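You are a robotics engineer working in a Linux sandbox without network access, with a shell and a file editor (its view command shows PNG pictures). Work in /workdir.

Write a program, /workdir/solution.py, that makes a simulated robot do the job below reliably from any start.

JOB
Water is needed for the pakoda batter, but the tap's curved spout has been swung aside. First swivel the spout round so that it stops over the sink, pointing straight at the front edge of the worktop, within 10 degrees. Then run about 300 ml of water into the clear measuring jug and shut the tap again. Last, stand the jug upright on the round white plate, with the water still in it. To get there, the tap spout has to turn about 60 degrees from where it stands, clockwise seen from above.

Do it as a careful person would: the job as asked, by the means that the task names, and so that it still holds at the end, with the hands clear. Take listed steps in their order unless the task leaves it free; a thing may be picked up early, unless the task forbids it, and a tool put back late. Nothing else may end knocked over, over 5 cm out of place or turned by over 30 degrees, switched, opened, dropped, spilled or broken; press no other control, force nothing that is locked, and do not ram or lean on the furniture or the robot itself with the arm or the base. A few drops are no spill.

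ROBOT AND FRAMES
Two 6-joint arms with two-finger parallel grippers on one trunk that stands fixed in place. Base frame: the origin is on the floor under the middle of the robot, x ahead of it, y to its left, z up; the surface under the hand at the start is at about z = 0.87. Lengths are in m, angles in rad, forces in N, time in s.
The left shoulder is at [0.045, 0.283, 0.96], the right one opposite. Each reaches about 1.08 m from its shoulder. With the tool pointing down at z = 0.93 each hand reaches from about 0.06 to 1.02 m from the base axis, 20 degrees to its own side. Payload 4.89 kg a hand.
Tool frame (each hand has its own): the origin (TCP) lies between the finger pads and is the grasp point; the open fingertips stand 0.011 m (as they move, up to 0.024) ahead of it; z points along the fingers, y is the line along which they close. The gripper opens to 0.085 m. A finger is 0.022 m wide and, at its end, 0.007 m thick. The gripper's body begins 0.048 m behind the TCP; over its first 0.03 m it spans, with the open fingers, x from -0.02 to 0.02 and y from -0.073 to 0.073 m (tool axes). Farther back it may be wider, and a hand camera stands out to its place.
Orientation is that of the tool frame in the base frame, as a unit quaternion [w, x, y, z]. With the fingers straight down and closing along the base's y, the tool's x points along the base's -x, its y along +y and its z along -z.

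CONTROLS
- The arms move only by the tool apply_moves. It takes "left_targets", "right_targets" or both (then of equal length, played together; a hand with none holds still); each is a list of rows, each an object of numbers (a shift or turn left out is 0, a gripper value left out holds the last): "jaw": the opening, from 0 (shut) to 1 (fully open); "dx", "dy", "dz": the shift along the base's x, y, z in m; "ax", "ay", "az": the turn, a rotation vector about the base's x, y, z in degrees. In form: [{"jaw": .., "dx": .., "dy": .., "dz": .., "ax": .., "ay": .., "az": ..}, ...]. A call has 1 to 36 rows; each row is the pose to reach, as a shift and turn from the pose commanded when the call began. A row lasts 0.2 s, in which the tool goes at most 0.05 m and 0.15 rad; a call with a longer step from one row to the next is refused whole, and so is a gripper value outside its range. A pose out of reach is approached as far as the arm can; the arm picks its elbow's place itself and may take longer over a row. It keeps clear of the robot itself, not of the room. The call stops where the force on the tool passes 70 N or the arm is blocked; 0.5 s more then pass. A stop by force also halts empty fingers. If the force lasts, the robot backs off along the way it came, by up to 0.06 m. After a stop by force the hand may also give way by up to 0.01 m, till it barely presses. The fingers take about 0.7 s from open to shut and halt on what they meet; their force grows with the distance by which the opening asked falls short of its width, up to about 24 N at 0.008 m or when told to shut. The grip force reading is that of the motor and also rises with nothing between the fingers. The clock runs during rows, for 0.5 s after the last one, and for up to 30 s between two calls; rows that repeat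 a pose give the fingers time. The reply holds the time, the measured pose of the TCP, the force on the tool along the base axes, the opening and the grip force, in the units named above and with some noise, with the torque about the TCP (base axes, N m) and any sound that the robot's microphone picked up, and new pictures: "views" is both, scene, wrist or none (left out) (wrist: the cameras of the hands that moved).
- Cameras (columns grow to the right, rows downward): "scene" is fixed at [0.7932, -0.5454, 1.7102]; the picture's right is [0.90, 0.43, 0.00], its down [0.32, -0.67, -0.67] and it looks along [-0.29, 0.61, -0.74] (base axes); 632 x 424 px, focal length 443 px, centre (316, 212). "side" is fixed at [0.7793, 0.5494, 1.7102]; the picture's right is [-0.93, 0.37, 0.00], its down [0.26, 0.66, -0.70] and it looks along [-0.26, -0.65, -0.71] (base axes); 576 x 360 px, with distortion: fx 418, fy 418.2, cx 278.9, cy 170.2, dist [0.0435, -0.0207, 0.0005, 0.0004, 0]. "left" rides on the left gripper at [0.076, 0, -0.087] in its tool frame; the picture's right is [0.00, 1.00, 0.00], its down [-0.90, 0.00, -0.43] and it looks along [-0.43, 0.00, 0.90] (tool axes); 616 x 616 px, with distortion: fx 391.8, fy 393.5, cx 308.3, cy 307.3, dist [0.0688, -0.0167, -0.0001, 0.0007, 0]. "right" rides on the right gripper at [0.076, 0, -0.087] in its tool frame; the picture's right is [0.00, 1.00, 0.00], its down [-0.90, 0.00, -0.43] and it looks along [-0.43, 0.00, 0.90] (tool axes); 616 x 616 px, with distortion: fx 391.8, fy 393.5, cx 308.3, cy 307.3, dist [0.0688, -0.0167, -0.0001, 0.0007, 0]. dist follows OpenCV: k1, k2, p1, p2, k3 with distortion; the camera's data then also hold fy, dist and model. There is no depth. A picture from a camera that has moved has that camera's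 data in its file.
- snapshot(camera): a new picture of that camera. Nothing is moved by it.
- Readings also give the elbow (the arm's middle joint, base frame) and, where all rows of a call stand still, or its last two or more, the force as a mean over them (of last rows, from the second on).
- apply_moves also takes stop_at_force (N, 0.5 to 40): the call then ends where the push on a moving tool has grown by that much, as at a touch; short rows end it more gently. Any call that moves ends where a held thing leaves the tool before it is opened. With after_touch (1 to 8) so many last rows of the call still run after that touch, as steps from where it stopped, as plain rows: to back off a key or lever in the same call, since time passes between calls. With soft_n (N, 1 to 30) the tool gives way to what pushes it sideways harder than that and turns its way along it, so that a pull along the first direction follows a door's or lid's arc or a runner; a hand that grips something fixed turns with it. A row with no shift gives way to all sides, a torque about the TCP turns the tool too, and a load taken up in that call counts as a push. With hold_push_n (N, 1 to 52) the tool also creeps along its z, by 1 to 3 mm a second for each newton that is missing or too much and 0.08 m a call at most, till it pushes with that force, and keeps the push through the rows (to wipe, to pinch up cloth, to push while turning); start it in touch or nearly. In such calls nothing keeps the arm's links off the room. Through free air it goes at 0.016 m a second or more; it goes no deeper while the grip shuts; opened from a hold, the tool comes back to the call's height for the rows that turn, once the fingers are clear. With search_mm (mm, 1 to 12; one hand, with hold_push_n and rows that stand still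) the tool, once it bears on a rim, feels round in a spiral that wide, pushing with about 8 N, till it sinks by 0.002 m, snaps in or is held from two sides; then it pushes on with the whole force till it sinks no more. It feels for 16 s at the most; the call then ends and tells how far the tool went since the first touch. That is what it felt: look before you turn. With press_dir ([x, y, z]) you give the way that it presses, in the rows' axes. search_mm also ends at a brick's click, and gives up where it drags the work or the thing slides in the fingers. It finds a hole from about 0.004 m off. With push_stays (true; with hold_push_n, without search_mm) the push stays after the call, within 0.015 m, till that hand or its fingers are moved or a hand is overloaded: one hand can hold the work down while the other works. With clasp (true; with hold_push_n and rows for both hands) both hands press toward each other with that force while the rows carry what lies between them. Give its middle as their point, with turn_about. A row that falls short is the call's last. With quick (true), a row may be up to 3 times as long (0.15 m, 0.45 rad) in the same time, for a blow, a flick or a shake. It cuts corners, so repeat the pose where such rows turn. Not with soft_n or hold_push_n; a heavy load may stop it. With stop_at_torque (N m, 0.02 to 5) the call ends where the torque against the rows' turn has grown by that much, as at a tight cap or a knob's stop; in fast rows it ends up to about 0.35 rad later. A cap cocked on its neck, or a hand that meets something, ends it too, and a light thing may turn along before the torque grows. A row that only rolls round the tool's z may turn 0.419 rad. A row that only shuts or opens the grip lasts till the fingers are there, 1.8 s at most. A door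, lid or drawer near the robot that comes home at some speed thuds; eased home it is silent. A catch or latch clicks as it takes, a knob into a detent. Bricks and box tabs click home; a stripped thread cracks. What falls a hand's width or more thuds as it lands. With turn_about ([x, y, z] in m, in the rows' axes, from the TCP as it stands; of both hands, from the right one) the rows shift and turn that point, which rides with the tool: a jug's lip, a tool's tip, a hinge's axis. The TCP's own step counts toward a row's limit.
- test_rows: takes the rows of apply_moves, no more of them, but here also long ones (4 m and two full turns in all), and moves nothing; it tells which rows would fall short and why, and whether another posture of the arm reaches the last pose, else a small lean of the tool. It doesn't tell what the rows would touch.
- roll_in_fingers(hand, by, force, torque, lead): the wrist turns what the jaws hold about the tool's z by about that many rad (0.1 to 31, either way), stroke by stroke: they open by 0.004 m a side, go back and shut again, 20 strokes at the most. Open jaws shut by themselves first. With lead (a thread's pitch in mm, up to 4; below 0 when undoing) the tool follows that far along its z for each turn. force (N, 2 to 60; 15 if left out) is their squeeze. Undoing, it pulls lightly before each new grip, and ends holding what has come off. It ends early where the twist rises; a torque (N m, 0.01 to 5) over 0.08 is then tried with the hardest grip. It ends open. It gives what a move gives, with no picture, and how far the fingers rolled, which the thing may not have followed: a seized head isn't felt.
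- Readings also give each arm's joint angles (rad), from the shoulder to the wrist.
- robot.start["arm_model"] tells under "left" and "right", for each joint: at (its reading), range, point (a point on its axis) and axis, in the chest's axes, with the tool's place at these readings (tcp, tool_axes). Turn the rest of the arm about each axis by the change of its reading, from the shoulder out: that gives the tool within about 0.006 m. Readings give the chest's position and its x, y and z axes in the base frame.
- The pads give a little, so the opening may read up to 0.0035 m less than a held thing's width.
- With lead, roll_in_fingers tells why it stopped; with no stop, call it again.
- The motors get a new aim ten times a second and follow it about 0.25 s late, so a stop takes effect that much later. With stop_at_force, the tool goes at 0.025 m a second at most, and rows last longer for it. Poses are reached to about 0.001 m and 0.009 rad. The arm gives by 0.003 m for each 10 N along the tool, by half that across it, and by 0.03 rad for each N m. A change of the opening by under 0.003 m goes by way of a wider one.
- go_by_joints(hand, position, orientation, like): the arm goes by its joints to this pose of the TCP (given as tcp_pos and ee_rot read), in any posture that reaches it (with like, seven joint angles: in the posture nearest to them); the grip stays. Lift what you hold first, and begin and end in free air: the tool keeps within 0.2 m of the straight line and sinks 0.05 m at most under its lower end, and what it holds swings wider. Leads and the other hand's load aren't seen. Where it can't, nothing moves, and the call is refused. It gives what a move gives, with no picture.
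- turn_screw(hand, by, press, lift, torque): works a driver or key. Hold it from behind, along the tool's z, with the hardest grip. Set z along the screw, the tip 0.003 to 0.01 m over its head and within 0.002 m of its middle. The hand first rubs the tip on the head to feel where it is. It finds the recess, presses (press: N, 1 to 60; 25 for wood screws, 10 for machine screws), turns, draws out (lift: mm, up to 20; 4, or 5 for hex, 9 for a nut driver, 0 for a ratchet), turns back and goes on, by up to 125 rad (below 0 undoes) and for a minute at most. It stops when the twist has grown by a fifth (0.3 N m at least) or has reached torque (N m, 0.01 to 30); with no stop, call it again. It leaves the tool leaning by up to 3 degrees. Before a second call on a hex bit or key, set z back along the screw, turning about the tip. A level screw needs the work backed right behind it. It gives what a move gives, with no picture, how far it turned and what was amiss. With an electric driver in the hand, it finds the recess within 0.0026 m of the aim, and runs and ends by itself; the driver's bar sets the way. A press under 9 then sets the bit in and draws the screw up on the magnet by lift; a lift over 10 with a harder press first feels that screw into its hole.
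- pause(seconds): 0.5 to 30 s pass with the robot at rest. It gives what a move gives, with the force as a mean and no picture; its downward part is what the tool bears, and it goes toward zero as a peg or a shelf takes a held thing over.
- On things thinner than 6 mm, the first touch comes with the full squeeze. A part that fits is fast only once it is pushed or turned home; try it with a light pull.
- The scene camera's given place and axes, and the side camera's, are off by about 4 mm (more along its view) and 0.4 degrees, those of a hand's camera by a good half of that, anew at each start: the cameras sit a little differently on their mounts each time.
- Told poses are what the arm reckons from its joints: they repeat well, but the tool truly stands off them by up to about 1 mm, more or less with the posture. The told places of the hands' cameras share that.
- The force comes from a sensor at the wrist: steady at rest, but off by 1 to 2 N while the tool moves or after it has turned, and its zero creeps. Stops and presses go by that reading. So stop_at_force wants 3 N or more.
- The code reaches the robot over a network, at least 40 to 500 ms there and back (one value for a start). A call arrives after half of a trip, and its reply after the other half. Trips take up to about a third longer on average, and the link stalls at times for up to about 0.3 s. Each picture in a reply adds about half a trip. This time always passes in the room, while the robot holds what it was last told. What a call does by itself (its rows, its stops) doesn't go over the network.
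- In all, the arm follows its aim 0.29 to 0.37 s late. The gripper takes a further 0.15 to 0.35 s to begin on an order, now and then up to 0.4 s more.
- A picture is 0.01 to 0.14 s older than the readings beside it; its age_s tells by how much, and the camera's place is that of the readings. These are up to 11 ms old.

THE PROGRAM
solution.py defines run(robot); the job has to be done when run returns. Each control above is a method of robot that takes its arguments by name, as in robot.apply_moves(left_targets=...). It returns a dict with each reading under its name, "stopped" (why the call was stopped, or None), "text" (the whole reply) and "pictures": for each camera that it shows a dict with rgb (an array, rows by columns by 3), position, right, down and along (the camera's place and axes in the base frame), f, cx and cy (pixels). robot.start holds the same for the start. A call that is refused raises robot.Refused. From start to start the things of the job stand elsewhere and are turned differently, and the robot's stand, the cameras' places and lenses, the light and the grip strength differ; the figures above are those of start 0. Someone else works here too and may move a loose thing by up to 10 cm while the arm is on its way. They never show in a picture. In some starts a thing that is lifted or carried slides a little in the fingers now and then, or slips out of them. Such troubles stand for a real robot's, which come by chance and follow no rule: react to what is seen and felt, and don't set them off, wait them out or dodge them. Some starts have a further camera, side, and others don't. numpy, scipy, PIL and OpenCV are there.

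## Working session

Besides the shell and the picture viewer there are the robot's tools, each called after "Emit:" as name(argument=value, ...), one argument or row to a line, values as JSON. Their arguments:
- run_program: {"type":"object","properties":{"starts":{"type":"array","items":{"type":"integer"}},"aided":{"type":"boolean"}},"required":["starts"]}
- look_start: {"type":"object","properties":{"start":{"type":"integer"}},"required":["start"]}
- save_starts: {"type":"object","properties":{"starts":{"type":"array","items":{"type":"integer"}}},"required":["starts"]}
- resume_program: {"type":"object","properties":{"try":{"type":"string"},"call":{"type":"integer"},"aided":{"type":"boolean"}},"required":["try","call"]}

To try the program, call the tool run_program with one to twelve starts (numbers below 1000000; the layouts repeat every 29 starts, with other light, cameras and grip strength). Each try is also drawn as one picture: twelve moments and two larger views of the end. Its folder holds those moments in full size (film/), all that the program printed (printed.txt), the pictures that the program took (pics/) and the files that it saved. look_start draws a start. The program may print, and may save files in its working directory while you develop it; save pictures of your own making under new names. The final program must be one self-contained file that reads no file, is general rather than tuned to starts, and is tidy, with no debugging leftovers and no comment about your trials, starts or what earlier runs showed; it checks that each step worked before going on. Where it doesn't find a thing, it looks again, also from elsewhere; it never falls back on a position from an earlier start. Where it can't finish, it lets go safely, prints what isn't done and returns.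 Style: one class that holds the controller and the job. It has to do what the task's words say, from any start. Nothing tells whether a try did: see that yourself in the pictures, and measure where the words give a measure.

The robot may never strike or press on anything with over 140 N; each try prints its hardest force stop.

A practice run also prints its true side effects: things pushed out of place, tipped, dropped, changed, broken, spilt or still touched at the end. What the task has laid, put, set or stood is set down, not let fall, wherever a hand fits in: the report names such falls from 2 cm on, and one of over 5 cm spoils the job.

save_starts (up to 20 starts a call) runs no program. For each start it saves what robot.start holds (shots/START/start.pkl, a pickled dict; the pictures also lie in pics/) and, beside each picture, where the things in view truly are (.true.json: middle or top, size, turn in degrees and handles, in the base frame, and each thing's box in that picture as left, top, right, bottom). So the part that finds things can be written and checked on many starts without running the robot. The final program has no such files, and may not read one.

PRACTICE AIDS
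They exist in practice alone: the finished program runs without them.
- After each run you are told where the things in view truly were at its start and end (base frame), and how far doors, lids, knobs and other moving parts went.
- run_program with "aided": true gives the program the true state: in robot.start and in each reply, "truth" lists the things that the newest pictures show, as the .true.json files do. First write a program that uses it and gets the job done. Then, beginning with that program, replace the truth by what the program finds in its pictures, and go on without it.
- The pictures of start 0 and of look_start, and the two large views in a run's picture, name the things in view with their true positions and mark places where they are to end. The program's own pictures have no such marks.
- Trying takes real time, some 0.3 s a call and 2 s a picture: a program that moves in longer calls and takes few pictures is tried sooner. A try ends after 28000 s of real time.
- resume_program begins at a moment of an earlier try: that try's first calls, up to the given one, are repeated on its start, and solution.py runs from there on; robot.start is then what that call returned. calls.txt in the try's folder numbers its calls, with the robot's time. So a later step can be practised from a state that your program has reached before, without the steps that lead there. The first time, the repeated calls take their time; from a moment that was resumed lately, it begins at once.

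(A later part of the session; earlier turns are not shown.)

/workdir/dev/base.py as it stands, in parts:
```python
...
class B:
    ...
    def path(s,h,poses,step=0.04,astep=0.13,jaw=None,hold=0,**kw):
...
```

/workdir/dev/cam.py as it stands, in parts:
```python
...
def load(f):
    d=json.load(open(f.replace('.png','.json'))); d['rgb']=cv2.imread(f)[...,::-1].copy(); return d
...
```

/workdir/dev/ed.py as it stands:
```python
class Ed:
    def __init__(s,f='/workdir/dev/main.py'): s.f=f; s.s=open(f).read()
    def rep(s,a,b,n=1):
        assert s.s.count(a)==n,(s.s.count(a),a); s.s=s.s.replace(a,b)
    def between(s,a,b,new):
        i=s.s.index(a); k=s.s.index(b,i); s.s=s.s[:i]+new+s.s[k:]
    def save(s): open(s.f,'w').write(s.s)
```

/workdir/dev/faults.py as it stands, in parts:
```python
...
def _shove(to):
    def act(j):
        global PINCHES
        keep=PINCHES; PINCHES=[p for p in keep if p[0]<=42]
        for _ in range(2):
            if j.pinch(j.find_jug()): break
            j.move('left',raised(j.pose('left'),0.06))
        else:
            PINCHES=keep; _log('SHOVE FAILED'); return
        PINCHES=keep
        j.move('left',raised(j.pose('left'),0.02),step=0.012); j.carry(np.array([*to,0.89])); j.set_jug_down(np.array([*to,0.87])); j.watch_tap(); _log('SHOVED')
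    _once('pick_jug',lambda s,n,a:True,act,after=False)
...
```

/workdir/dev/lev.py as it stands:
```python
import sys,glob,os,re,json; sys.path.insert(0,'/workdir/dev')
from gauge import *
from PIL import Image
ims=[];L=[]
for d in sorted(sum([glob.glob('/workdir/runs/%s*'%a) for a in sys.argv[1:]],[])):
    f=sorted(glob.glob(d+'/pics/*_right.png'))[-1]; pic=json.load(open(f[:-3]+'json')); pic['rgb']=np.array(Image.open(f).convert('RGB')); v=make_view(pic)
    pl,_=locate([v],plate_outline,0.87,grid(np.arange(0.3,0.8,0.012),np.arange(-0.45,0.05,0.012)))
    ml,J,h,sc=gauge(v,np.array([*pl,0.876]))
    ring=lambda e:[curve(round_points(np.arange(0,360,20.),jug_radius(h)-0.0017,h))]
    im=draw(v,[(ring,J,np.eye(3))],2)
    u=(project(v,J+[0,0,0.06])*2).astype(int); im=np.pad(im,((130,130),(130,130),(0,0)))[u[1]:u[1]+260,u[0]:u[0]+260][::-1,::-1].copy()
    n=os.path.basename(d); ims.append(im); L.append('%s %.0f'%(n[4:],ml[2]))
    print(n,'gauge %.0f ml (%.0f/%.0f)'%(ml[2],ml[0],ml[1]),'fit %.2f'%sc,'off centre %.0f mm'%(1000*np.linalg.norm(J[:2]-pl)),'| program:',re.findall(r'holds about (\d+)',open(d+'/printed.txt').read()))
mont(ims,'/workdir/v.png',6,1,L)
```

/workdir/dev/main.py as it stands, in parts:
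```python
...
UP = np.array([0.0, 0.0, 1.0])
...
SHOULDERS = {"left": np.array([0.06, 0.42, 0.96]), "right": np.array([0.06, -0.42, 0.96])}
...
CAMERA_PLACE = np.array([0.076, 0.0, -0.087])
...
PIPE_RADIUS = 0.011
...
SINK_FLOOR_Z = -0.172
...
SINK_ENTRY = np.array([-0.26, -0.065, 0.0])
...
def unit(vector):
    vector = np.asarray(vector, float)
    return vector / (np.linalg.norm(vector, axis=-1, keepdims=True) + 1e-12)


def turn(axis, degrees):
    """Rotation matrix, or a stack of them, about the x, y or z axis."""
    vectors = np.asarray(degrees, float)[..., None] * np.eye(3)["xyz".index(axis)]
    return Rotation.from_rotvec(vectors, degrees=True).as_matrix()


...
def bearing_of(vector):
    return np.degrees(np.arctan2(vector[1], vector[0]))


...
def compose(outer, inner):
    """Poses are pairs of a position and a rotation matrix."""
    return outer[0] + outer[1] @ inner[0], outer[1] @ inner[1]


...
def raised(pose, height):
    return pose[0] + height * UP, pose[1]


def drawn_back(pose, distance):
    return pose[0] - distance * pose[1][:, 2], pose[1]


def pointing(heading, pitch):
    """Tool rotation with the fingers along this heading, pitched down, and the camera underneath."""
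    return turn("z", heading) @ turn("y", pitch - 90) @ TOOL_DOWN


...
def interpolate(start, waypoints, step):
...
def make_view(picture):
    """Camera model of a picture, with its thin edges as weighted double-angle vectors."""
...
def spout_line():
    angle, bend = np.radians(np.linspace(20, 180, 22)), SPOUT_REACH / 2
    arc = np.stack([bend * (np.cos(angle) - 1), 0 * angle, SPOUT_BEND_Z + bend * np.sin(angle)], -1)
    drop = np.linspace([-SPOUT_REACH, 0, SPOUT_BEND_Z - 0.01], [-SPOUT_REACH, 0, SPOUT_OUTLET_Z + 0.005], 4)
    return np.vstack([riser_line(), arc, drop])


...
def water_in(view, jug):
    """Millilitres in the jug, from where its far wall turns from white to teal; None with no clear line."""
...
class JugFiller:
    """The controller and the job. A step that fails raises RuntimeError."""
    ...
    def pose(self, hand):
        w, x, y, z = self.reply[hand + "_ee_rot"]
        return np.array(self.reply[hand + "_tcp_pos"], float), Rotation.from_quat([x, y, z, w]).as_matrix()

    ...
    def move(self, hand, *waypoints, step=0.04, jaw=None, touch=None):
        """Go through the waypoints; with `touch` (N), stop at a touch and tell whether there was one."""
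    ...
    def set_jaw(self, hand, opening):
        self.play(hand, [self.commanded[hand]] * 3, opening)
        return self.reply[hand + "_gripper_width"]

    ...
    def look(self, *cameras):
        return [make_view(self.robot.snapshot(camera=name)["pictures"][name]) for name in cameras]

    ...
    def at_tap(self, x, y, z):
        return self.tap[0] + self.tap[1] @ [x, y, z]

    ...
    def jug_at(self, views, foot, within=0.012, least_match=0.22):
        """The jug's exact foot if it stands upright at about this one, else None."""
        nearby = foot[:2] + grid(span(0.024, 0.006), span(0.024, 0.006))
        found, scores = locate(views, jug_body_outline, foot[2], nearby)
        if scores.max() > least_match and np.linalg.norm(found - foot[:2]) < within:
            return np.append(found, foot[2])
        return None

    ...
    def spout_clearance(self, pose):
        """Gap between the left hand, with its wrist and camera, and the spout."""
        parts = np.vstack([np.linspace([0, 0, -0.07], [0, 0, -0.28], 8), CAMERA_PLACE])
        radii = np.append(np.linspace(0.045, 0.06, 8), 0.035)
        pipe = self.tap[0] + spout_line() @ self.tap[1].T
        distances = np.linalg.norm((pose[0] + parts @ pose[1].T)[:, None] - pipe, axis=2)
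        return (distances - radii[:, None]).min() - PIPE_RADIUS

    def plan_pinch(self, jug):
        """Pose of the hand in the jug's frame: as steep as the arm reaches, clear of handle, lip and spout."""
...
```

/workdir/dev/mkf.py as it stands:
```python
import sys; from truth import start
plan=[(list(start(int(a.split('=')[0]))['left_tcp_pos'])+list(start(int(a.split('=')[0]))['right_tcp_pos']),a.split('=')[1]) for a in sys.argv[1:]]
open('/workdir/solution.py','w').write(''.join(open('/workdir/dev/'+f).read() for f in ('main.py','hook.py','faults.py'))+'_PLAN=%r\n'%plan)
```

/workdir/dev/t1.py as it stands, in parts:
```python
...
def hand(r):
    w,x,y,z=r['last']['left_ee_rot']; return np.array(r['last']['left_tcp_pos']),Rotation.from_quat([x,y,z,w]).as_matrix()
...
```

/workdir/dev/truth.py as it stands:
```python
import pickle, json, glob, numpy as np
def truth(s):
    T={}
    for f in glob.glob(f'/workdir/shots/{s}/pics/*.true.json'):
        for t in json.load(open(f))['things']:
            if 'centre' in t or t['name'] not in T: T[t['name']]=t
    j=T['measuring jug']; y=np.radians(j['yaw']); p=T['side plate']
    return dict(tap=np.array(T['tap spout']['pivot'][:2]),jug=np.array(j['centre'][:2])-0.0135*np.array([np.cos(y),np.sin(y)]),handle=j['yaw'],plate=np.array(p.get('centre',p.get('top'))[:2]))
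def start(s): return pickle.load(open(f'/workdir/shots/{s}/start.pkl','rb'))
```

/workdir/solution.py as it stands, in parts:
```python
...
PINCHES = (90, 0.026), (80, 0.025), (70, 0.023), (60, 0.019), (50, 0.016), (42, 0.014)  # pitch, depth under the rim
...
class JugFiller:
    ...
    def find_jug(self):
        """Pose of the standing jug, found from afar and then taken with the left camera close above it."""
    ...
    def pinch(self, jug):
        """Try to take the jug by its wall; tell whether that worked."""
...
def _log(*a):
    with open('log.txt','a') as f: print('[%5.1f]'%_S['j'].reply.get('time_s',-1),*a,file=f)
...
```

View /workdir/runs/016_start27/film.png

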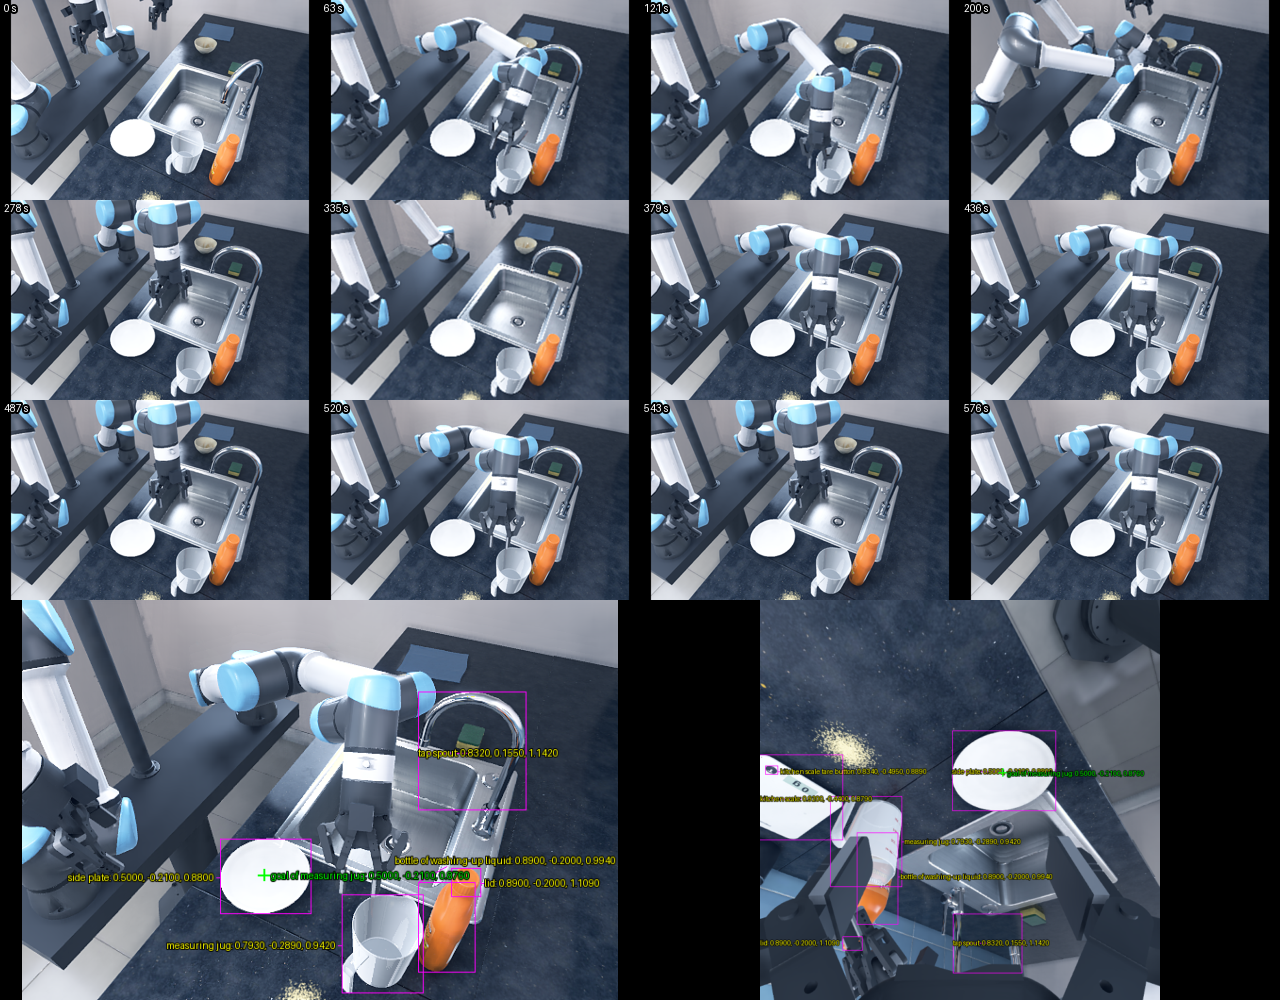

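```bash
cd /workdir; grep -h "spout_outline" runs/016_start27/log.txt; for d in runs/0{08,09,10,11,12,13,14}_*; do n=$(grep -c plan_pinch $d/log.txt 2>/dev/null); if [ "${n:-0}" -gt 1 ]; then echo "== $d"; awk '/plan_pinch/{p=1} p&&/plan_pinch|locate jug|play left/{print} /fit_in_hand/{if(p)print; p=0}' $d/log.txt | cut -c1-110 | head -14; fi; done 2>/dev/null | head -150
```

```text
[  9.8] best_turn spout_outline 60.0 0.6
[ 29.5] best_turn spout_outline 0.0 0.7
[189.0] best_turn spout_outline -6.0 0.58
[207.8] best_turn spout_outline 0.0 0.69
[336.0] best_turn spout_outline 0.0 0.58
[459.1] best_turn spout_outline 0.0 0.58
== runs/011_start41
[ 44.3] plan_pinch bearing 175 pitch 86 heading -95
[ 49.2] locate jug_body_outline 0.87 [ 0.6685 -0.1915] [0.62]
[ 52.7] locate jug_body_outline 0.87 [ 0.6701 -0.1931] [0.69 0.63 0.7  0.7 ]
[ 58.0] locate jug_body_outline 0.87 [ 0.6692 -0.1937] [0.83]
[ 58.0] plan_pinch bearing 175 pitch 86 heading -95
[ 62.9] locate jug_body_outline 0.87 [ 0.6684 -0.1914] [0.8]
[ 64.8] locate jug_body_outline 0.87 [ 0.6683 -0.1915] [0.8]
[ 70.0] locate jug_body_outline 0.87 [ 0.6684 -0.1911] [0.6]
[ 72.7] fit_in_hand [-2. -4. -1.] [ 0.  0. -3.] 0.73 w 0.0037
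== runs/011_start48
[ 40.3] plan_pinch bearing 75 pitch 86 heading -15
[ 43.4] locate jug_body_outline 0.87 [ 0.5688 -0.1542] [0.55]
[ 46.2] locate jug_body_outline 0.87 [ 0.5678 -0.1515] [0.75 0.55 0.65 0.41]
[ 49.9] locate jug_body_outline 0.87 [ 0.5659 -0.1529] [0.82]
[ 49.9] plan_pinch bearing 60 pitch 86 heading -30
[ 53.2] locate jug_body_outline 0.87 [ 0.5676 -0.153 ] [0.63]
[ 54.7] locate jug_body_outline 0.87 [ 0.5675 -0.1531] [0.64]
[ 59.4] locate jug_body_outline 0.87 [ 0.5682 -0.153 ] [0.57]
[ 62.0] fit_in_hand [ 2. -0. -1.] [ 0. -0. -1.] 0.72 w 0.0037
== runs/011_start51
[ 41.4] plan_pinch bearing 160 pitch 86 heading -110
[ 46.0] locate jug_body_outline 0.87 [ 0.6408 -0.1634] [0.48]
[ 48.9] locate jug_body_outline 0.87 [ 0.7305 -0.2031] [0.77 0.51 0.85 0.75]
[ 53.7] locate jug_body_outline 0.87 [ 0.7307 -0.2   ] [0.53]
[ 53.7] plan_pinch bearing 175 pitch 79 heading -96
[ 57.7] locate jug_body_outline 0.87 [ 0.7319 -0.2018] [0.47]
[ 59.3] locate jug_body_outline 0.87 [ 0.7319 -0.2017] [0.47]
[ 64.0] locate jug_body_outline 0.87 [ 0.7316 -0.2013] [0.45]
[ 66.4] fit_in_hand [ 3.  0. -8.] [ 0. -0.  4.] 0.65 w 0.0045
== runs/012_start53
[ 41.4] plan_pinch bearing 95 pitch 79 heading 6
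[ 45.1] locate jug_body_outline 0.87 [ 0.762  -0.1686] [0.51]
[ 46.7] locate jug_body_outline 0.87 [ 0.7616 -0.1687] [0.47]
[ 51.3] locate jug_body_outline 0.87 [ 0.7622 -0.1686] [0.49]
[ 53.7] fit_in_hand [ 1.  1. -6.] [ 0. -1. -3.] 0.63 w 0.0052
[ 71.5] plan_pinch bearing 105 pitch 86 heading 15
[ 73.7] locate jug_body_outline 0.7 [0.6986 0.0937] [0.53]
[ 75.2] locate jug_body_outline 0.7 [0.6986 0.0938] [0.53]
[ 79.9] locate jug_body_outline 0.7 [0.6985 0.0937] [0.49]
[ 82.4] fit_in_hand [ 3.  1. -6.] [ 0. -1. -1.] 0.69 w 0.004
== runs/012_start56
[ 40.5] plan_pinch bearing 180 pitch 70 heading -91
[ 44.2] locate jug_body_outline 0.87 [ 0.7466 -0.2116] [0.59]
[ 45.6] locate jug_body_outline 0.87 [ 0.7466 -0.2115] [0.59]
[ 50.3] locate jug_body_outline 0.87 [ 0.7467 -0.2113] [0.53]
[ 52.7] fit_in_hand [-1. -3. -1.] [-0. -0.  1.] 0.65 w 0.0059
[ 72.9] plan_pinch bearing 185 pitch 86 heading -85
[ 74.5] locate jug_body_outline 0.699 [0.6522 0.0865] [0.56]
[ 75.9] locate jug_body_outline 0.699 [0.6522 0.0865] [0.52]
[ 80.6] locate jug_body_outline 0.699 [0.6526 0.0868] [0.54]
[ 82.9] fit_in_hand [ 4. -3. -2.] [ 0. -1.  3.] 0.67 w 0.0053
== runs/012_start63
[ 50.4] plan_pinch bearing 95 pitch 70 heading 6
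[ 55.7] locate jug_body_outline 0.87 [ 0.7951 -0.1765] [0.59]
[ 57.8] locate jug_body_outline 0.87 [ 0.7951 -0.1765] [0.6]
[ 63.4] locate jug_body_outline 0.87 [ 0.7953 -0.1765] [0.55]
[ 66.5] fit_in_hand [2. 2. 2.] [ 1. -0. -1.] 0.67 w 0.0055
[ 90.9] plan_pinch bearing 180 pitch 86 heading -90
[ 96.4] locate jug_body_outline 0.7 [0.6969 0.0908] [0.55]
[ 98.5] locate jug_body_outline 0.7 [0.6968 0.0909] [0.55]
[104.2] locate jug_body_outline 0.7 [0.6968 0.0908] [0.55]
[107.3] fit_in_hand [ 3. -3.  2.] [-0. -0.  1.] 0.74 w 0.0032
== runs/012_start64
[ 48.8] plan_pinch bearing 110 pitch 86 heading 20
[ 53.9] locate jug_body_outline 0.87 [ 0.6302 -0.0383] [0.41]
[ 57.5] locate jug_body_outline 0.87 [ 0.7267 -0.0944] [0.75 0.37 0.77 0.71]
[ 63.1] locate jug_body_outline 0.87 [ 0.7297 -0.0926] [0.71]
[ 63.1] plan_pinch bearing 90 pitch 86 heading -0
[ 67.6] locate jug_body_outline 0.87 [ 0.7305 -0.0915] [0.6]
[ 69.6] locate jug_body_outline 0.87 [ 0.7304 -0.0916] [0.61]
[ 75.0] locate jug_body_outline 0.87 [0.6611 0.0332] [0.5]
[ 82.4] locate jug_body_outline 0.87 [ 0.7274 -0.0935] [0.68 0.73 0.77 0.7 ]
[ 87.3] locate jug_body_outline 0.87 [ 0.7297 -0.0922] [0.71]
[ 87.3] plan_pinch bearing 90 pitch 86 heading -0
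[ 91.8] locate jug_body_outline 0.87 [ 0.7305 -0.0914] [0.61]
[ 93.7] locate jug_body_outline 0.87 [ 0.7304 -0.0915] [0.62]
[ 99.2] locate jug_body_outline 0.87 [ 0.7305 -0.0913] [0.56]
== runs/013_start52
[ 41.4] plan_pinch bearing 155 pitch 86 heading -115
[ 46.1] locate jug_body_outline 0.87 [ 0.7762 -0.1525] [0.62]
[ 49.0] locate jug_body_outline 0.87 [ 0.7749 -0.1552] [0.75 0.64 0.67 0.73]
[ 53.8] locate jug_body_outline 0.87 [ 0.7746 -0.1539] [0.67]
[ 53.8] plan_pinch bearing 175 pitch 79 heading -96
[ 57.8] locate jug_body_outline 0.87 [ 0.7758 -0.1524] [0.58]
[ 59.2] locate jug_body_outline 0.87 [ 0.7758 -0.1523] [0.58]
[ 63.9] locate jug_body_outline 0.87 [ 0.776  -0.1523] [0.57]
[ 66.5] fit_in_hand [ 4. -1. -4.] [ 1. -0.  6.] 0.69 w 0.005
[ 86.9] plan_pinch bearing 215 pitch 86 heading -55
[ 88.9] locate jug_body_outline 0.701 [0.6482 0.1346] [0.64]
[ 90.3] locate jug_body_outline 0.701 [0.6482 0.1346] [0.63]
[ 95.1] locate jug_body_outline 0.701 [0.6483 0.1352] [0.57]
[ 97.4] fit_in_hand [ 4. -2. -3.] [ 0. -0.  2.] 0.69 w 0.0047
== runs/013_start59
[ 52.1] plan_pinch bearing 120 pitch 86 heading 30
[ 58.0] locate jug_body_outline 0.87 [ 0.7452 -0.2292] [0.58]
[ 61.9] locate jug_body_outline 0.87 [ 0.7472 -0.2295] [0.71 0.73 0.61 0.69]
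[ 68.3] locate jug_body_outline 0.87 [ 0.7462 -0.2296] [0.7]
[ 68.3] plan_pinch bearing 85 pitch 70 heading -4
[ 73.1] locate jug_body_outline 0.87 [ 0.7458 -0.2289] [0.64]
[ 75.4] locate jug_body_outline 0.87 [ 0.7457 -0.2288] [0.58]
[ 81.1] locate jug_body_outline 0.87 [ 0.7459 -0.2294] [0.57]
[ 84.3] fit_in_hand [ 0.  2. -1.] [ 0. -0. -1.] 0.64 w 0.0056
[108.7] plan_pinch bearing 160 pitch 86 heading -110
[114.7] locate jug_body_outline 0.701 [0.6503 0.0908] [0.56]
[117.0] locate jug_body_outline 0.701 [0.6503 0.0907] [0.56]
[122.7] locate jug_body_outline 0.701 [0.6502 0.0909] [0.52]
[125.7] fit_in_hand [ 2. -2. -2.] [ 0. -0.  2.] 0.67 w 0.0048
== runs/013_start60
[ 44.1] plan_pinch bearing 185 pitch 70 heading -86
[ 48.4] locate jug_body_outline 0.87 [ 0.8256 -0.1926] [0.54]
[ 50.2] play left ['left hand out of reach, approached as far as the arm can: row 2 (row 2: joint 3 at its end
[ 51.4] locate jug_body_outline 0.87 [ 0.8269 -0.1909] [0.73 0.61 0.75 0.8 ]
[ 55.9] locate jug_body_outline 0.87 [ 0.8273 -0.1919] [0.66]
[ 55.9] plan_pinch bearing 195 pitch 60 heading -77
[ 59.9] locate jug_body_outline 0.87 [ 0.8253 -0.1917] [0.34]
[ 61.6] locate jug_body_outline 0.87 [ 0.8257 -0.1941] [0.34]
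[ 63.3] locate jug_body_outline 0.87 [ 0.8253 -0.1917] [0.34]
[ 65.0] locate jug_body_outline 0.87 [ 0.8253 -0.1918] [0.35]
[ 69.9] locate jug_body_outline 0.87 [ 0.8256 -0.1925] [0.47]
[ 72.5] fit_in_hand [-3. -3. -3.] [-0. -0.  2.] 0.58 w 0.0068
[ 94.1] plan_pinch bearing 180 pitch 86 heading -90
[ 96.1] locate jug_body_outline 0.699 [0.7031 0.0877] [0.45]
== runs/013_start68
[ 41.4] plan_pinch bearing 190 pitch 70 heading -81
[ 45.1] locate jug_body_outline 0.87 [ 0.7301 -0.238 ] [0.58]
[ 46.6] locate jug_body_outline 0.87 [ 0.7301 -0.238 ] [0.58]
[ 51.4] locate jug_body_outline 0.87 [ 0.7299 -0.2376] [0.57]
[ 53.8] fit_in_hand [-0. -2.  0.] [-0. -1.  2.] 0.64 w 0.0055
[ 72.1] plan_pinch bearing 195 pitch 86 heading -75
[ 73.7] locate jug_body_outline 0.7 [0.6507 0.0887] [0.51]
[ 75.2] locate jug_body_outline 0.7 [0.6507 0.0887] [0.53]
[ 79.8] locate jug_body_outline 0.7 [0.6513 0.0894] [0.48]
[ 82.4] fit_in_hand [ 1. -1.  2.] [-0. -0.  1.] 0.63 w 0.0043
```

```bash
cd /workdir/dev; cat > t22.py <<'E'
import sys,pickle; sys.path.insert(0,'/workdir/dev')
import main; from main import *
from truth import truth
def joints(pose):
    wrist=drawn_back(pose,0.242)[0]-SHOULDERS['left']
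    swing=np.degrees(np.arcsin(min(0.1333/np.hypot(wrist[0],wrist[1]),1.0)))
    outward,across,_=turn('z',bearing_of(wrist)+swing).T
    fe=wrist-0.0997*unit(np.cross(pose[1][:,2],across))
    return SHOULDERS['left']+np.array([wrist,fe,fe+0.1333*across])
for run,s in (('016_start27',27),('015_start2',2),('016_start2',2),('015_start24',24),('015_start5',5),('013_start60',2),('016_start24',24)):
    T=truth(s); pipe=np.array([*T['tap'],0.87])+spout_line()
    R=pickle.load(open(f'/workdir/runs/{run}/rec.pkl','rb')); print(run); seen=set()
    for r in R:
        if r['cam']!='left': continue
        w,x,y,z=r['last']['left_ee_rot']; P=(np.array(r['last']['left_tcp_pos']),Rotation.from_quat([x,y,z,w]).as_matrix())
        key=(r['tag'],tuple((P[0]*50).round()))
        if key in seen: continue
        seen.add(key)
        d=[(np.linalg.norm(joints(raised(P,h))[:,None]-pipe,axis=2).min(1)*1000).round() for h in (0,0.07,0.14)]
        if np.min(d)<150: print('  ',r['tag'],r['last']['time_s'],P[0].round(3),*d)
E
timeout 300 python3 t22.py
```

```text
016_start27
   settle_over 44.7 [ 0.691 -0.207  1.074] [193. 185.  70.] [218. 207. 109.] [258. 242. 162.]
   pinch 49.4 [ 0.693 -0.208  1.   ] [184. 178.  53.] [193. 185.  67.] [218. 206. 106.]
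   check_hold 55.3 [ 0.744 -0.275  1.022] [249. 214.  91.] [255. 221.  93.] [275. 239. 121.]
   settle_over 77.5 [ 0.742 -0.289  1.069] [309. 277. 149.] [329. 293. 170.] [360. 319. 207.]
   pinch 82.3 [ 0.744 -0.292  0.999] [303. 273. 145.] [312. 279. 151.] [331. 294. 171.]Traceback (most recent call last):
  File "/workdir/dev/t22.py", line 12, in <module>
    R=pickle.load(open(f'/workdir/runs/{run}/rec.pkl','rb')); print(run); seen=set()
                  ~~~~^^^^^^^^^^^^^^^^^^^^^^^^^^^^^^^^^^^^^
FileNotFoundError: [Errno 2] No such file or directory: '/workdir/runs/015_start2/rec.pkl'
```

```bash
cd /workdir/dev; sed -i "s/('015_start2',2),//" t22.py; timeout 300 python3 t22.py
```

```text
016_start27
   settle_over 44.7 [ 0.691 -0.207  1.074] [193. 185.  70.] [218. 207. 109.] [258. 242. 162.]
   pinch 49.4 [ 0.693 -0.208  1.   ] [184. 178.  53.] [193. 185.  67.] [218. 206. 106.]
   check_hold 55.3 [ 0.744 -0.275  1.022] [249. 214.  91.] [255. 221.  93.] [275. 239. 121.]
   settle_over 77.5 [ 0.742 -0.289  1.069] [309. 277. 149.] [329. 293. 170.] [360. 319. 207.]
   pinch 82.3 [ 0.744 -0.292  0.999] [303. 273. 145.] [312. 279. 151.] [331. 294. 171.]
016_start2
   settle_over 51.0 [ 0.738 -0.183  1.072] [185. 192.  95.] [214. 212. 127.] [255. 246. 174.]
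   find_jug 54.5 [ 0.738 -0.183  1.132] [209. 209. 121.] [248. 240. 166.] [298. 283. 221.]
   settle_over 64.8 [ 0.674 -0.191  1.071] [225. 243. 148.] [252. 261. 173.] [291. 291. 212.]
   pinch 72.0 [ 0.677 -0.194  1.001] [210. 237. 138.] [224. 241. 144.] [251. 258. 170.]
   check_hold 77.2 [ 0.677 -0.194  1.036] [218. 239. 140.] [239. 251. 157.] [272. 275. 191.]
   check_hold 112.3 [0.692 0.144 0.847] [ 95. 191. 212.] [ 99. 193. 213.] [122. 208. 226.]
015_start24
   settle_over 44.0 [ 0.793 -0.118  1.071] [231. 238. 133.] [258. 252. 154.] [296. 278. 190.]
   pinch 48.5 [ 0.795 -0.119  1.001] [217. 235. 128.] [231. 237. 131.] [257. 250. 152.]
   check_hold 52.8 [ 0.795 -0.12   1.037] [222. 234. 128.] [243. 242. 139.] [275. 262. 169.]
   settle_over 73.3 [0.645 0.103 0.89 ] [149. 236. 225.] [161. 244. 232.] [190. 265. 254.]
   check_hold 84.5 [0.694 0.145 0.847] [ 91. 188. 210.] [ 95. 189. 212.] [119. 205. 225.]
015_start5
   check_hold 107.2 [0.692 0.14  0.847] [ 99. 194. 211.] [102. 195. 212.] [126. 210. 225.]
013_start60
   settle_over 59.9 [ 0.772 -0.207  1.066] [270. 253. 128.] [298. 277. 167.] [336. 313. 217.]
   pinch 69.9 [ 0.771 -0.206  0.996] [257. 242. 110.] [272. 255. 131.] [299. 279. 169.]
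   check_hold 74.7 [ 0.77  -0.206  1.031] [263. 246. 118.] [284. 265. 147.] [317. 295. 192.]
   check_hold 77.1 [ 0.729 -0.207  1.031] [276. 268. 142.] [298. 286. 170.] [331. 316. 213.]
   check_hold 110.4 [0.696 0.143 0.85 ] [148. 193. 128.] [148. 194. 130.] [158. 209. 148.]
   settle_over 167.8 [0.685 0.191 0.887] [107. 206. 254.] [120. 213. 260.] [153. 236. 279.]
   pinch 174.5 [0.682 0.189 0.816] [111. 210. 257.] [109. 208. 255.] [122. 216. 261.]
   check_hold 179.3 [0.682 0.188 0.852] [108. 207. 251.] [112. 209. 253.] [135. 224. 265.]
   check_hold 181.8 [0.695 0.142 0.847] [ 94. 190. 210.] [ 98. 191. 211.] [121. 207. 224.]
016_start24
   pinch 47.0 [ 0.758 -0.109  0.99 ] [267. 257. 131.] [286. 278. 163.] [317. 309. 208.]
   check_hold 51.1 [ 0.758 -0.109  1.025] [274. 265. 144.] [299. 291. 184.] [335. 328. 234.]
   settle_over 68.2 [0.708 0.036 0.889] [148. 183. 108.] [157. 193. 122.] [180. 219. 157.]
   pinch 73.0 [0.708 0.04  0.819] [145. 181. 110.] [144. 180. 109.] [153. 191. 124.]
   check_hold 77.3 [0.708 0.04  0.854] [146. 181. 109.] [148. 185. 114.] [165. 204. 139.]
   check_hold 81.2 [0.694 0.145 0.846] [ 94. 190. 212.] [ 97. 191. 213.] [120. 206. 226.]
```

```bash
cd /workdir/dev; python3 - <<'E'
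from ed import Ed
e=Ed()
e.between("def reach_margin(hand, pose):","def interpolate(",'''def wrist_joints(hand, pose):
    """Places of the wrist's three joints at this pose; the last one is at the forearm's end."""
    side = 1 if hand == "left" else -1
    wrist = drawn_back(pose, 0.242)[0]
    outward = wrist - SHOULDERS[hand]
    swing = np.degrees(np.arcsin(min(0.1333 / np.hypot(outward[0], outward[1]), 1.0)))
    across = turn("z", bearing_of(outward) + side * swing)[:, 1]
    middle = wrist - 0.0997 * unit(np.cross(pose[1][:, 2], across))
    return np.array([wrist, middle, middle + side * 0.1333 * across])


def reach_margin(hand, pose):
    """How much further the arm could stretch at this pose."""
    return 0.817 - np.linalg.norm(wrist_joints(hand, pose)[2] - SHOULDERS[hand])


''')
e.between("    def spout_clearance(self, pose):","    def plan_pinch(",'''    def spout_clearance(self, pose):
        """Gap between the left hand, with its camera and wrist, and the spout."""
        on_tool = np.vstack([CAMERA_PLACE, np.linspace([0, 0, -0.07], [0, 0, -0.28], 8)])
        parts = np.vstack([pose[0] + on_tool @ pose[1].T, wrist_joints("left", pose)[1:]])
        radii = np.array([0.035, *np.linspace(0.045, 0.06, 8), 0.07, 0.07])
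        pipe = self.tap[0] + spout_line() @ self.tap[1].T
        return (np.linalg.norm(parts[:, None] - pipe, axis=2) - radii[:, None]).min() - PIPE_RADIUS

''')
e.rep("500 * min(gap, 0.08)","500 * min(gap, 0.04)")
e.rep('''        leeway = 0.012 / hand[1][2, 2] ** 2  # a leaning camera judges the distance less well
        in_place = not self.move("left", hand, touch=6) and self.jug_at(self.look("left"), jug[0], leeway) is not None
        if in_place and 0.002 < self.set_jaw("left", 0) < 0.012:
''','''        if not self.move("left", hand, touch=6) and 0.002 < self.set_jaw("left", 0) < 0.012:
''')
e.save()
E
cat > t23.py <<'E'
import sys; sys.path.insert(0,'/workdir/dev')
import main, main_v4, time; from main import *
from truth import truth
import collections
class R: start={'pictures':{}, 'left_ee_rot':[0,0,1,0],'right_ee_rot':[0,0,1,0],'left_tcp_pos':[0,0,0],'right_tcp_pos':[0,0,0]}
rng=np.random.default_rng(0)
print(max(abs(main.reach_margin(h,P)-main_v4.reach_margin(h,P)) for h in('left','right') for P in [(np.array([0.6,0,1.0])+rng.normal(0,0.1,3),pointing(rng.uniform(-90,90),rng.uniform(20,90))) for _ in range(100)]))
def info(j,jug,k):
    try: p=j.plan_pinch(jug)
    except RuntimeError: return None,(None,)
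    h=compose(jug,p)
    return p,(round(np.degrees(np.arcsin(-h[1][2,2]))),round(bearing_of(h[0]-jug[0])%360),round(1000*min(k.spout_clearance(raised(h,z)) for z in (0,0.07,0.14))))
C=collections.Counter(); low=[]
for s in range(29):
    T=truth(s); j=JugFiller(R); o=main_v4.JugFiller(R); j.tap=o.tap=(np.array([*T['tap'],0.87]),np.eye(3))
    jug=(np.array([*T['jug'],0.87]),turn('z',T['handle']))
    t=time.time(); p,a=info(j,jug,j); t=time.time()-t; b=info(o,jug,j)[1]
    if a!=b: print(s,'new',a,'old',b,round(t,2))
    for k in range(8):
        an=rng.uniform(0,2*np.pi); d=rng.uniform(0.05,0.1); J=(jug[0]+d*np.array([np.cos(an),np.sin(an),0]),jug[1]); a=info(j,J,j)[1]; C[a[0]]+=1
        if a[0] and a[2]<35: low.append(a)
print(C,low)
foot=j.at_tap(*SINK_ENTRY+SINK_FLOOR_Z*UP)
print([(a,info(j,(foot,turn('z',a)),j)[1]) for a in range(0,180,10)])
foot=j.at_tap(-0.168,0,SINK_FLOOR_Z)
print([(a,info(j,(foot,turn('z',a)),j)[1]) for a in range(0,180,10)])
print([(a,info(o if 0 else j,(foot,turn('z',a)),j)[1]) for a in range(0,0,10)])
E
timeout 550 python3 t23.py
```

```text
2.7755575615628914e-16
18 new (86, 105, 38) old (86, 75, 31) 0.04
Counter({86: 141, 70: 38, 79: 25, 60: 14, 50: 12, 42: 1, None: 1}) [(79, 120, 31), (79, 130, 20), (86, 130, 25), (86, 130, 10), (60, 110, 28), (86, 155, 25), (86, 125, 8), (86, 90, 27), (86, 165, 34), (86, 110, 28), (86, 110, 25), (86, 90, 12), (60, 195, 27), (50, 195, 10), (70, 195, 25)]
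[(0, (86, 255, 58)), (10, (86, 265, 46)), (20, (86, 270, 40)), (30, (86, 125, 43)), (40, (86, 125, 43)), (50, (86, 125, 43)), (60, (86, 165, 73)), (70, (86, 175, 86)), (80, (86, 185, 92)), (90, (86, 195, 96)), (100, (86, 205, 99)), (110, (86, 215, 101)), (120, (86, 225, 96)), (130, (86, 230, 89)), (140, (86, 230, 89)), (150, (86, 230, 89)), (160, (86, 235, 83)), (170, (86, 245, 71))]
[(0, (86, 85, 6)), (10, (86, 85, 6)), (20, (86, 275, 6)), (30, (86, 275, 6)), (40, (86, 275, 6)), (50, (70, 130, 17)), (60, (70, 135, 15)), (70, (70, 145, 12)), (80, (70, 155, 8)), (90, (70, 165, 5)), (100, (70, 165, 5)), (110, (70, 165, 5)), (120, (79, 60, 15)), (130, (79, 60, 15)), (140, (86, 85, 6)), (150, (86, 85, 6)), (160, (86, 85, 6)), (170, (86, 85, 6))]
[]
```

```bash
cd /workdir/dev; python3 - <<'E'
from ed import Ed
e=Ed()
e.rep('''        return self.reply["right_ft_force"] @ self.tap[1][:, 0] < -9
''','''        return np.dot(self.reply["right_ft_force"], self.tap[1][:, 0]) < -LEVER_STOP_FORCE
''')
e.rep('''LEVER_OPEN = 20.0
''','''LEVER_OPEN = 20.0
LEVER_STOP_FORCE = 13.0  # N, more than the lever's friction
''')
e.save()
E
cat dv.py | head -40; cat t1.py; cat > t24.py <<'E'
import sys,pickle; sys.path.insert(0,'/workdir/dev')
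from main import *
from PIL import Image
R=pickle.load(open('/workdir/runs/016_start3/rec.pkl','rb'))
ims=[]
for r in R:
    if 'read_jug' in r['stack']:
        w,x,y,z=r['last']['left_ee_rot']; P=(np.array(r['last']['left_tcp_pos']),Rotation.from_quat([x,y,z,w]).as_matrix())
        ims.append(r['pic']['rgb'][:400,:]); print(r['last']['time_s'],water_in(make_view(r['pic']),compose(P,r['hold']['seen'])))
Image.fromarray(np.vstack([np.hstack(ims[1:3]),np.hstack(ims[3:5])])).save('/workdir/v.png')
E
python3 t24.py
```

```text
import sys; sys.path.insert(0,'/workdir/dev')
from main import *; from truth import truth,start; from rv import recs; from mont import mont
import time
np.set_printoptions(precision=3,suppress=True,linewidth=200)
def draw(view,items,scale=1,crop=None):
    im=cv2.resize(view.rgb[...,::-1].astype(np.uint8),None,fx=scale,fy=scale,interpolation=cv2.INTER_CUBIC); allp=[]
    for outline,p,R in items:
        P,_=placed(outline,view,np.array(p,float).reshape(1,3),np.array(R).reshape(1,3,3)); px=(project(view,P)[0]+0.5)*scale-0.5; allp.append(px)
        for u,v in px: cv2.circle(im,(int(round(u)),int(round(v))),1,(0,0,255),-1)
    if crop:
        px=np.vstack(allp); px=px[(px>0).all(1)&(px<im.shape[1]).all(1)]; c=((px.min(0)+px.max(0))/2).astype(int); c=np.clip(c,crop//2,np.array(im.shape[1::-1])-crop//2)
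        im=im[c[1]-crop//2:c[1]+crop//2,c[0]-crop//2:c[0]+crop//2]
    return im
RUNS=['007_start2','007_start6']+['008_start%d'%i for i in (1,3,4,5,7,8,9,10)]
def get(R,key,k=-1): return [r for r in R if r['tag']+':'+r['cam']==key][k]
def tj(r):
    t=[t for t in r['truth'] if t['name']=='measuring jug'][0]; y=np.radians(t['yaw'])
    return np.array([t['centre'][0]-0.0135*np.cos(y),t['centre'][1]-0.0135*np.sin(y),t['yaw'],t['foot_top_z'][0],t['tilt']])
from dv import *
def hand(r):
    w,x,y,z=r['last']['left_ee_rot']; return np.array(r['last']['left_tcp_pos']),Rotation.from_quat([x,y,z,w]).as_matrix()
def reads(run):
    R=recs(run); out=[]
    for i,r in enumerate(R):
        if r['tag']=='check_hold' and r['stack'][1]=='read_jug':
            nxt=[q for q in R[i+1:] if q['hold']][0]
            out.append((r,nxt['hold']))
    return out
if __name__=='__main__':
    ims=[];L=[]
    for run,ks in (('011_start40',(2,3)),('011_start51',(1,2))):
        o=reads(run)
        for k in ks:
            r,h=o[k]; v=make_view(r['pic']); J=compose(hand(r),h['seen'])
            ims.append(draw(v,[(held_jug_outline,*J)])); L.append(f'{run} {k}')
    mont(ims,'/workdir/v.png',2,1,L)
72.5 None
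89.2 164.0625000000001
98.7 318.5483870967745
105.5 302.41935483871
111.2 302.41935483871
```

View /workdir/v.png

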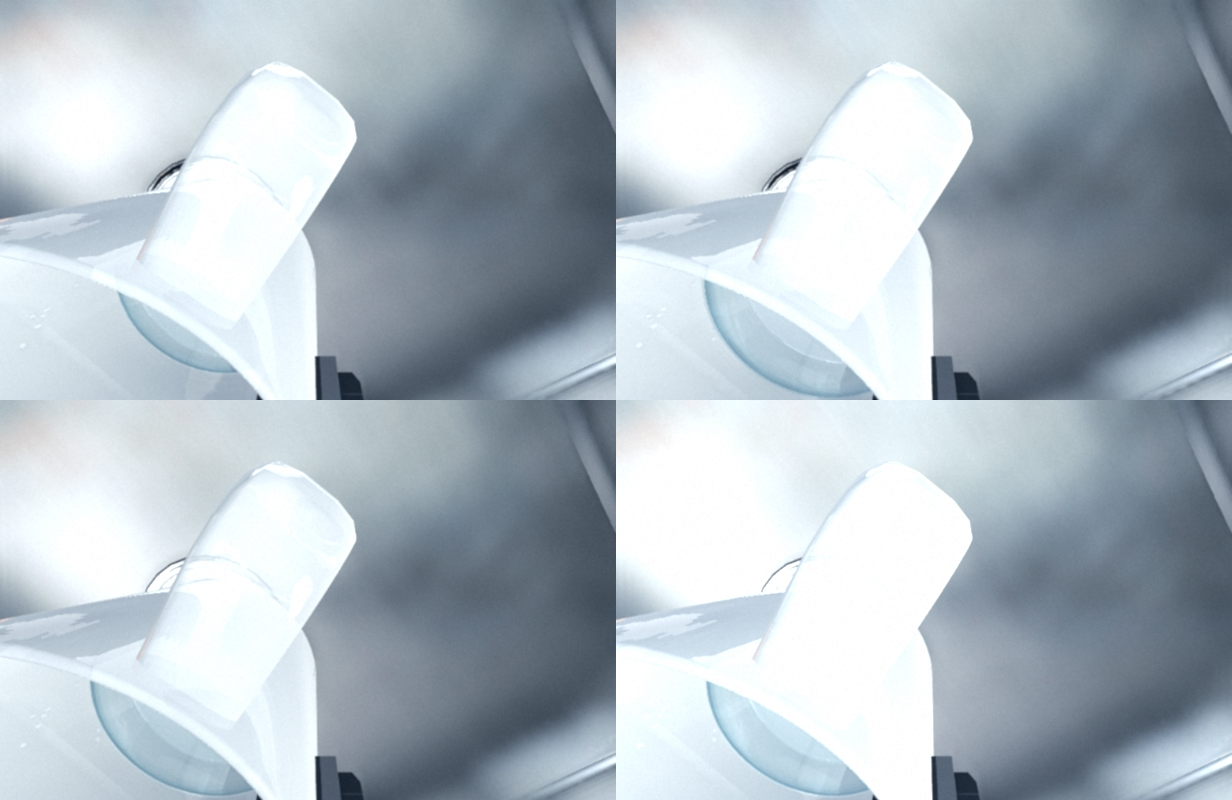

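```bash
cd /workdir; sed -n '/plan_pinch/,$p' runs/016_start3/log.txt | cut -c1-120; cd dev; python3 lev.py 016_start2 016_start3; cat gauge.py
```

```text
[ 41.2] plan_pinch bearing 100 pitch 86 heading 10
[ 44.7] locate jug_body_outline 0.87 [ 0.7063 -0.1886] [0.57]
[ 49.2] locate jug_body_outline 0.87 [ 0.7067 -0.1881] [0.51]
[ 51.5] fit_in_hand [-2.  1. -3.] [-0. -0. -2.] 0.69 w 0.0034
[ 53.4] fit_in_hand [ 0. -0. -0.] [-0.  0.  0.] 0.67 w 0.0034
[ 53.4] fit_in_hand [ 0. -0. -0.] [-0. -0.  0.] 0.67 w 0.0034
[ 55.1] fit_in_hand [-0.  0.  0.] [-0. -0. -0.] 0.67 w 0.0034
[ 55.1] fit_in_hand [0. 0. 0.] [-0. -0. -0.] 0.67 w 0.0034
[ 59.4] fit_in_hand [ 0. -1.  0.] [0. 0. 0.] 0.58 w 0.0034
[ 59.4] fit_in_hand [-0. -0. -1.] [ 0. -0.  0.] 0.57 w 0.0034
[ 62.6] fit_in_hand [-0. -0.  0.] [-0. -0. -0.] 0.48 w 0.0034
[ 62.6] fit_in_hand [ 0.  0. -2.] [ 0. -0.  0.] 0.5 w 0.0034
[ 65.0] fit_in_hand [-0.  1.  0.] [ 0.  0. -0.] 0.62 w 0.0034
[ 65.0] fit_in_hand [-1.  0.  3.] [-0.  0. -0.] 0.62 w 0.0034
[ 70.3] best_turn lever_outline 0.0 0.97
[ 72.5] fit_in_hand [ 0.  0. -0.] [0. 0. 0.] 0.6 w 0.0034
[ 72.5] fit_in_hand [ 0.  1. -2.] [ 0. -0.  0.] 0.61 w 0.0034
[ 72.5] water_in None
[ 72.5] read_jug weight 176
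[ 79.9] take_lever [-1.56, 1.91, 0.05] 0.0122
[ 79.9] lever_angles 514 28
[ 87.1] lever_is_home True [-10.3, 1.6, 1.8] -1.0
[ 87.1] work_lever [-10.38, 1.55, 1.69] 0.0118
[ 89.2] fit_in_hand [ 0.  0. -1.] [ 0. -0.  0.] 0.56 w 0.0034
[ 89.2] fit_in_hand [ 1.  0. -2.] [ 0. -0. -0.] 0.56 w 0.0034
[ 89.2] water_in 158
[ 89.2] read_jug weight 303
[ 89.2] lever_angles 461 25
[ 96.6] lever_is_home True [-10.8, 2.0, 1.1] -1.0
[ 96.6] work_lever [-10.83, 1.71, 0.83] 0.011
[ 98.7] fit_in_hand [ 0. -0. -0.] [ 0.  0. -0.] 0.53 w 0.0034
[ 98.7] fit_in_hand [-0. -0. -0.] [0. 0. 0.] 0.53 w 0.0034
[ 98.7] water_in 317
[ 98.7] read_jug weight 516
[105.5] fit_in_hand [-0. -0.  0.] [-0.  0. -0.] 0.57 w 0.0034
[105.5] fit_in_hand [-1. -0.  2.] [-0.  0. -0.] 0.56 w 0.0034
[105.5] water_in 302
[105.5] read_jug weight 452
[105.5] best_turn lever_outline -1.0 1.0
[111.2] fit_in_hand [-0.  0. -0.] [-0. -0. -0.] 0.47 w 0.0034
[111.2] fit_in_hand [-1.  0. -0.] [-0. -0.  1.] 0.47 w 0.0034
[111.2] water_in 302
[111.2] read_jug weight 461
[121.1] fit_in_hand [ 0.  0. -0.] [-0. -0.  0.] 0.55 w 0.0034
[121.1] fit_in_hand [-0. -0.  1.] [-0.  0.  0.] 0.54 w 0.0034
[121.1] locate plate_outline 0.87 [ 0.4216 -0.1521] [0.9  0.8  0.23]
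[126.5] fit_in_hand [ 0. -0.  0.] [-0.  0.  0.] 0.52 w 0.0034
[126.5] fit_in_hand [ 0. -0.  0.] [-0.  0. -0.] 0.52 w 0.0034
[126.5] locate plate_outline 0.87 [ 0.4239 -0.1525] [0.68 0.4  0.7  0.76]
[132.4] play left stopped in row 9 (left hand): the force on the tool changed by as much as was asked; the commanded pos
[136.3] set_jug_down [ 0.4239 -0.1525  0.876 ] [ 0.4239 -0.1537  0.8785]
[142.2] locate plate_outline 0.87 [ 0.4233 -0.1533] [0.74 0.55 0.72 0.71]
[142.2] locate jug_body_outline 0.876 [ 0.425  -0.1536] [0.72 0.49 0.75]
[148.8] best_turn spout_outline 0.0 0.55
[151.2] cpu 18.189416672 pictures 51
016_start2 gauge 300 ml (304/296) fit 0.62 off centre 2 mm | program: ['300']
016_start24 gauge 289 ml (294/284) fit 0.71 off centre 1 mm | program: ['292']
016_start27 gauge 320 ml (319/321) fit 0.19 off centre 27 mm | program: []
016_start3 gauge 310 ml (315/306) fit 0.72 off centre 2 mm | program: ['317']
from dv import *
def gauge(v,c):
    po=lambda q:(c+q,turn('z',0*q[:,0]))
    q,sc=fit([v],jug_body_outline,po,grid(span(0.02,0.004),span(0.02,0.004),span(0.006,0.003)),[0.002]*3,0.003,3); J=c+q
    b=bearing_of(v.eye-J); H=np.arange(0.015,0.07,0.00025)[:,None]; out=[]; prof=[]
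    for a,sg in ((np.linspace(-50,50,120),-1),(np.linspace(130,230,120),1)):
        im=sample(v.rgb,project(v,J+round_points(b+a,jug_radius(H)-0.0017,H))); g=np.log(im[...,0]+5)
        s=sg*np.median(gaussian_filter1d(gaussian_filter1d(g,3,axis=1),3,axis=0,order=1),axis=1); prof.append(s)
    best=max(((prof[0][i]+prof[1][k],i,k) for i in range(len(H)) for k in range(max(0,i-16),min(len(H),i+17))))
    hs=H[best[1],0],H[best[2],0]
    return [np.interp(h,JUG_MARK_HEIGHTS,JUG_MARK_ML) for h in (*hs,np.mean(hs))],J,np.mean(hs),sc
if __name__=='__main__':
    import re
    for run in ['010_start31','010_start32']+['011_start%d'%s for s in range(40,52)]:
        R=recs(run); c=R[-1]['pic']['position']+np.array([0.1,0.22,-0.17]); o=[]
        for r in (get(R,'jug_is_on_plate:right'),R[-1]):
            ml,J,h,sc=gauge(make_view(r['pic']),c); o.append('%3.0f %3.0f -> %3.0f (z %.3f %.2f)'%(*ml,J[2],sc))
        print(run,*o,re.findall(r'holds about (\d+)',open(f'../runs/{run}/printed.txt').read()),sep=' | ')
```

```bash
cd /workdir/dev; python3 - <<'E'
s=open('faults.py').read()
i=s.index("        keep=PINCHES; PINCHES=[p for p in keep if p[0]<=42]"); k=s.index("        j.move('left',raised(j.pose('left'),0.02),step=0.012)")
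s=s[:i]+"""        keep=PINCHES; PINCHES=[p for p in keep if p[0]<=50]
        try:
            for _ in range(3):
                if j.pinch(j.find_jug()): break
                j.move('left',raised(j.pose('left'),0.06))
            else:
                _log('SHOVE FAILED'); return
        finally: PINCHES=keep
"""+s[k:]
open('faults.py','w').write(s)
E
python3 mkf.py 27=far27 5=far2 4=drop_sink 7=weak; cd ..; python3 -c "import solution"; grep -n "while " solution.py
```

```text
410:        self.hold = None        # how the jug sits in the left hand, while it does
472:        while reach_margin(hand, camera_pose(eye, target)) < 0.02:
```

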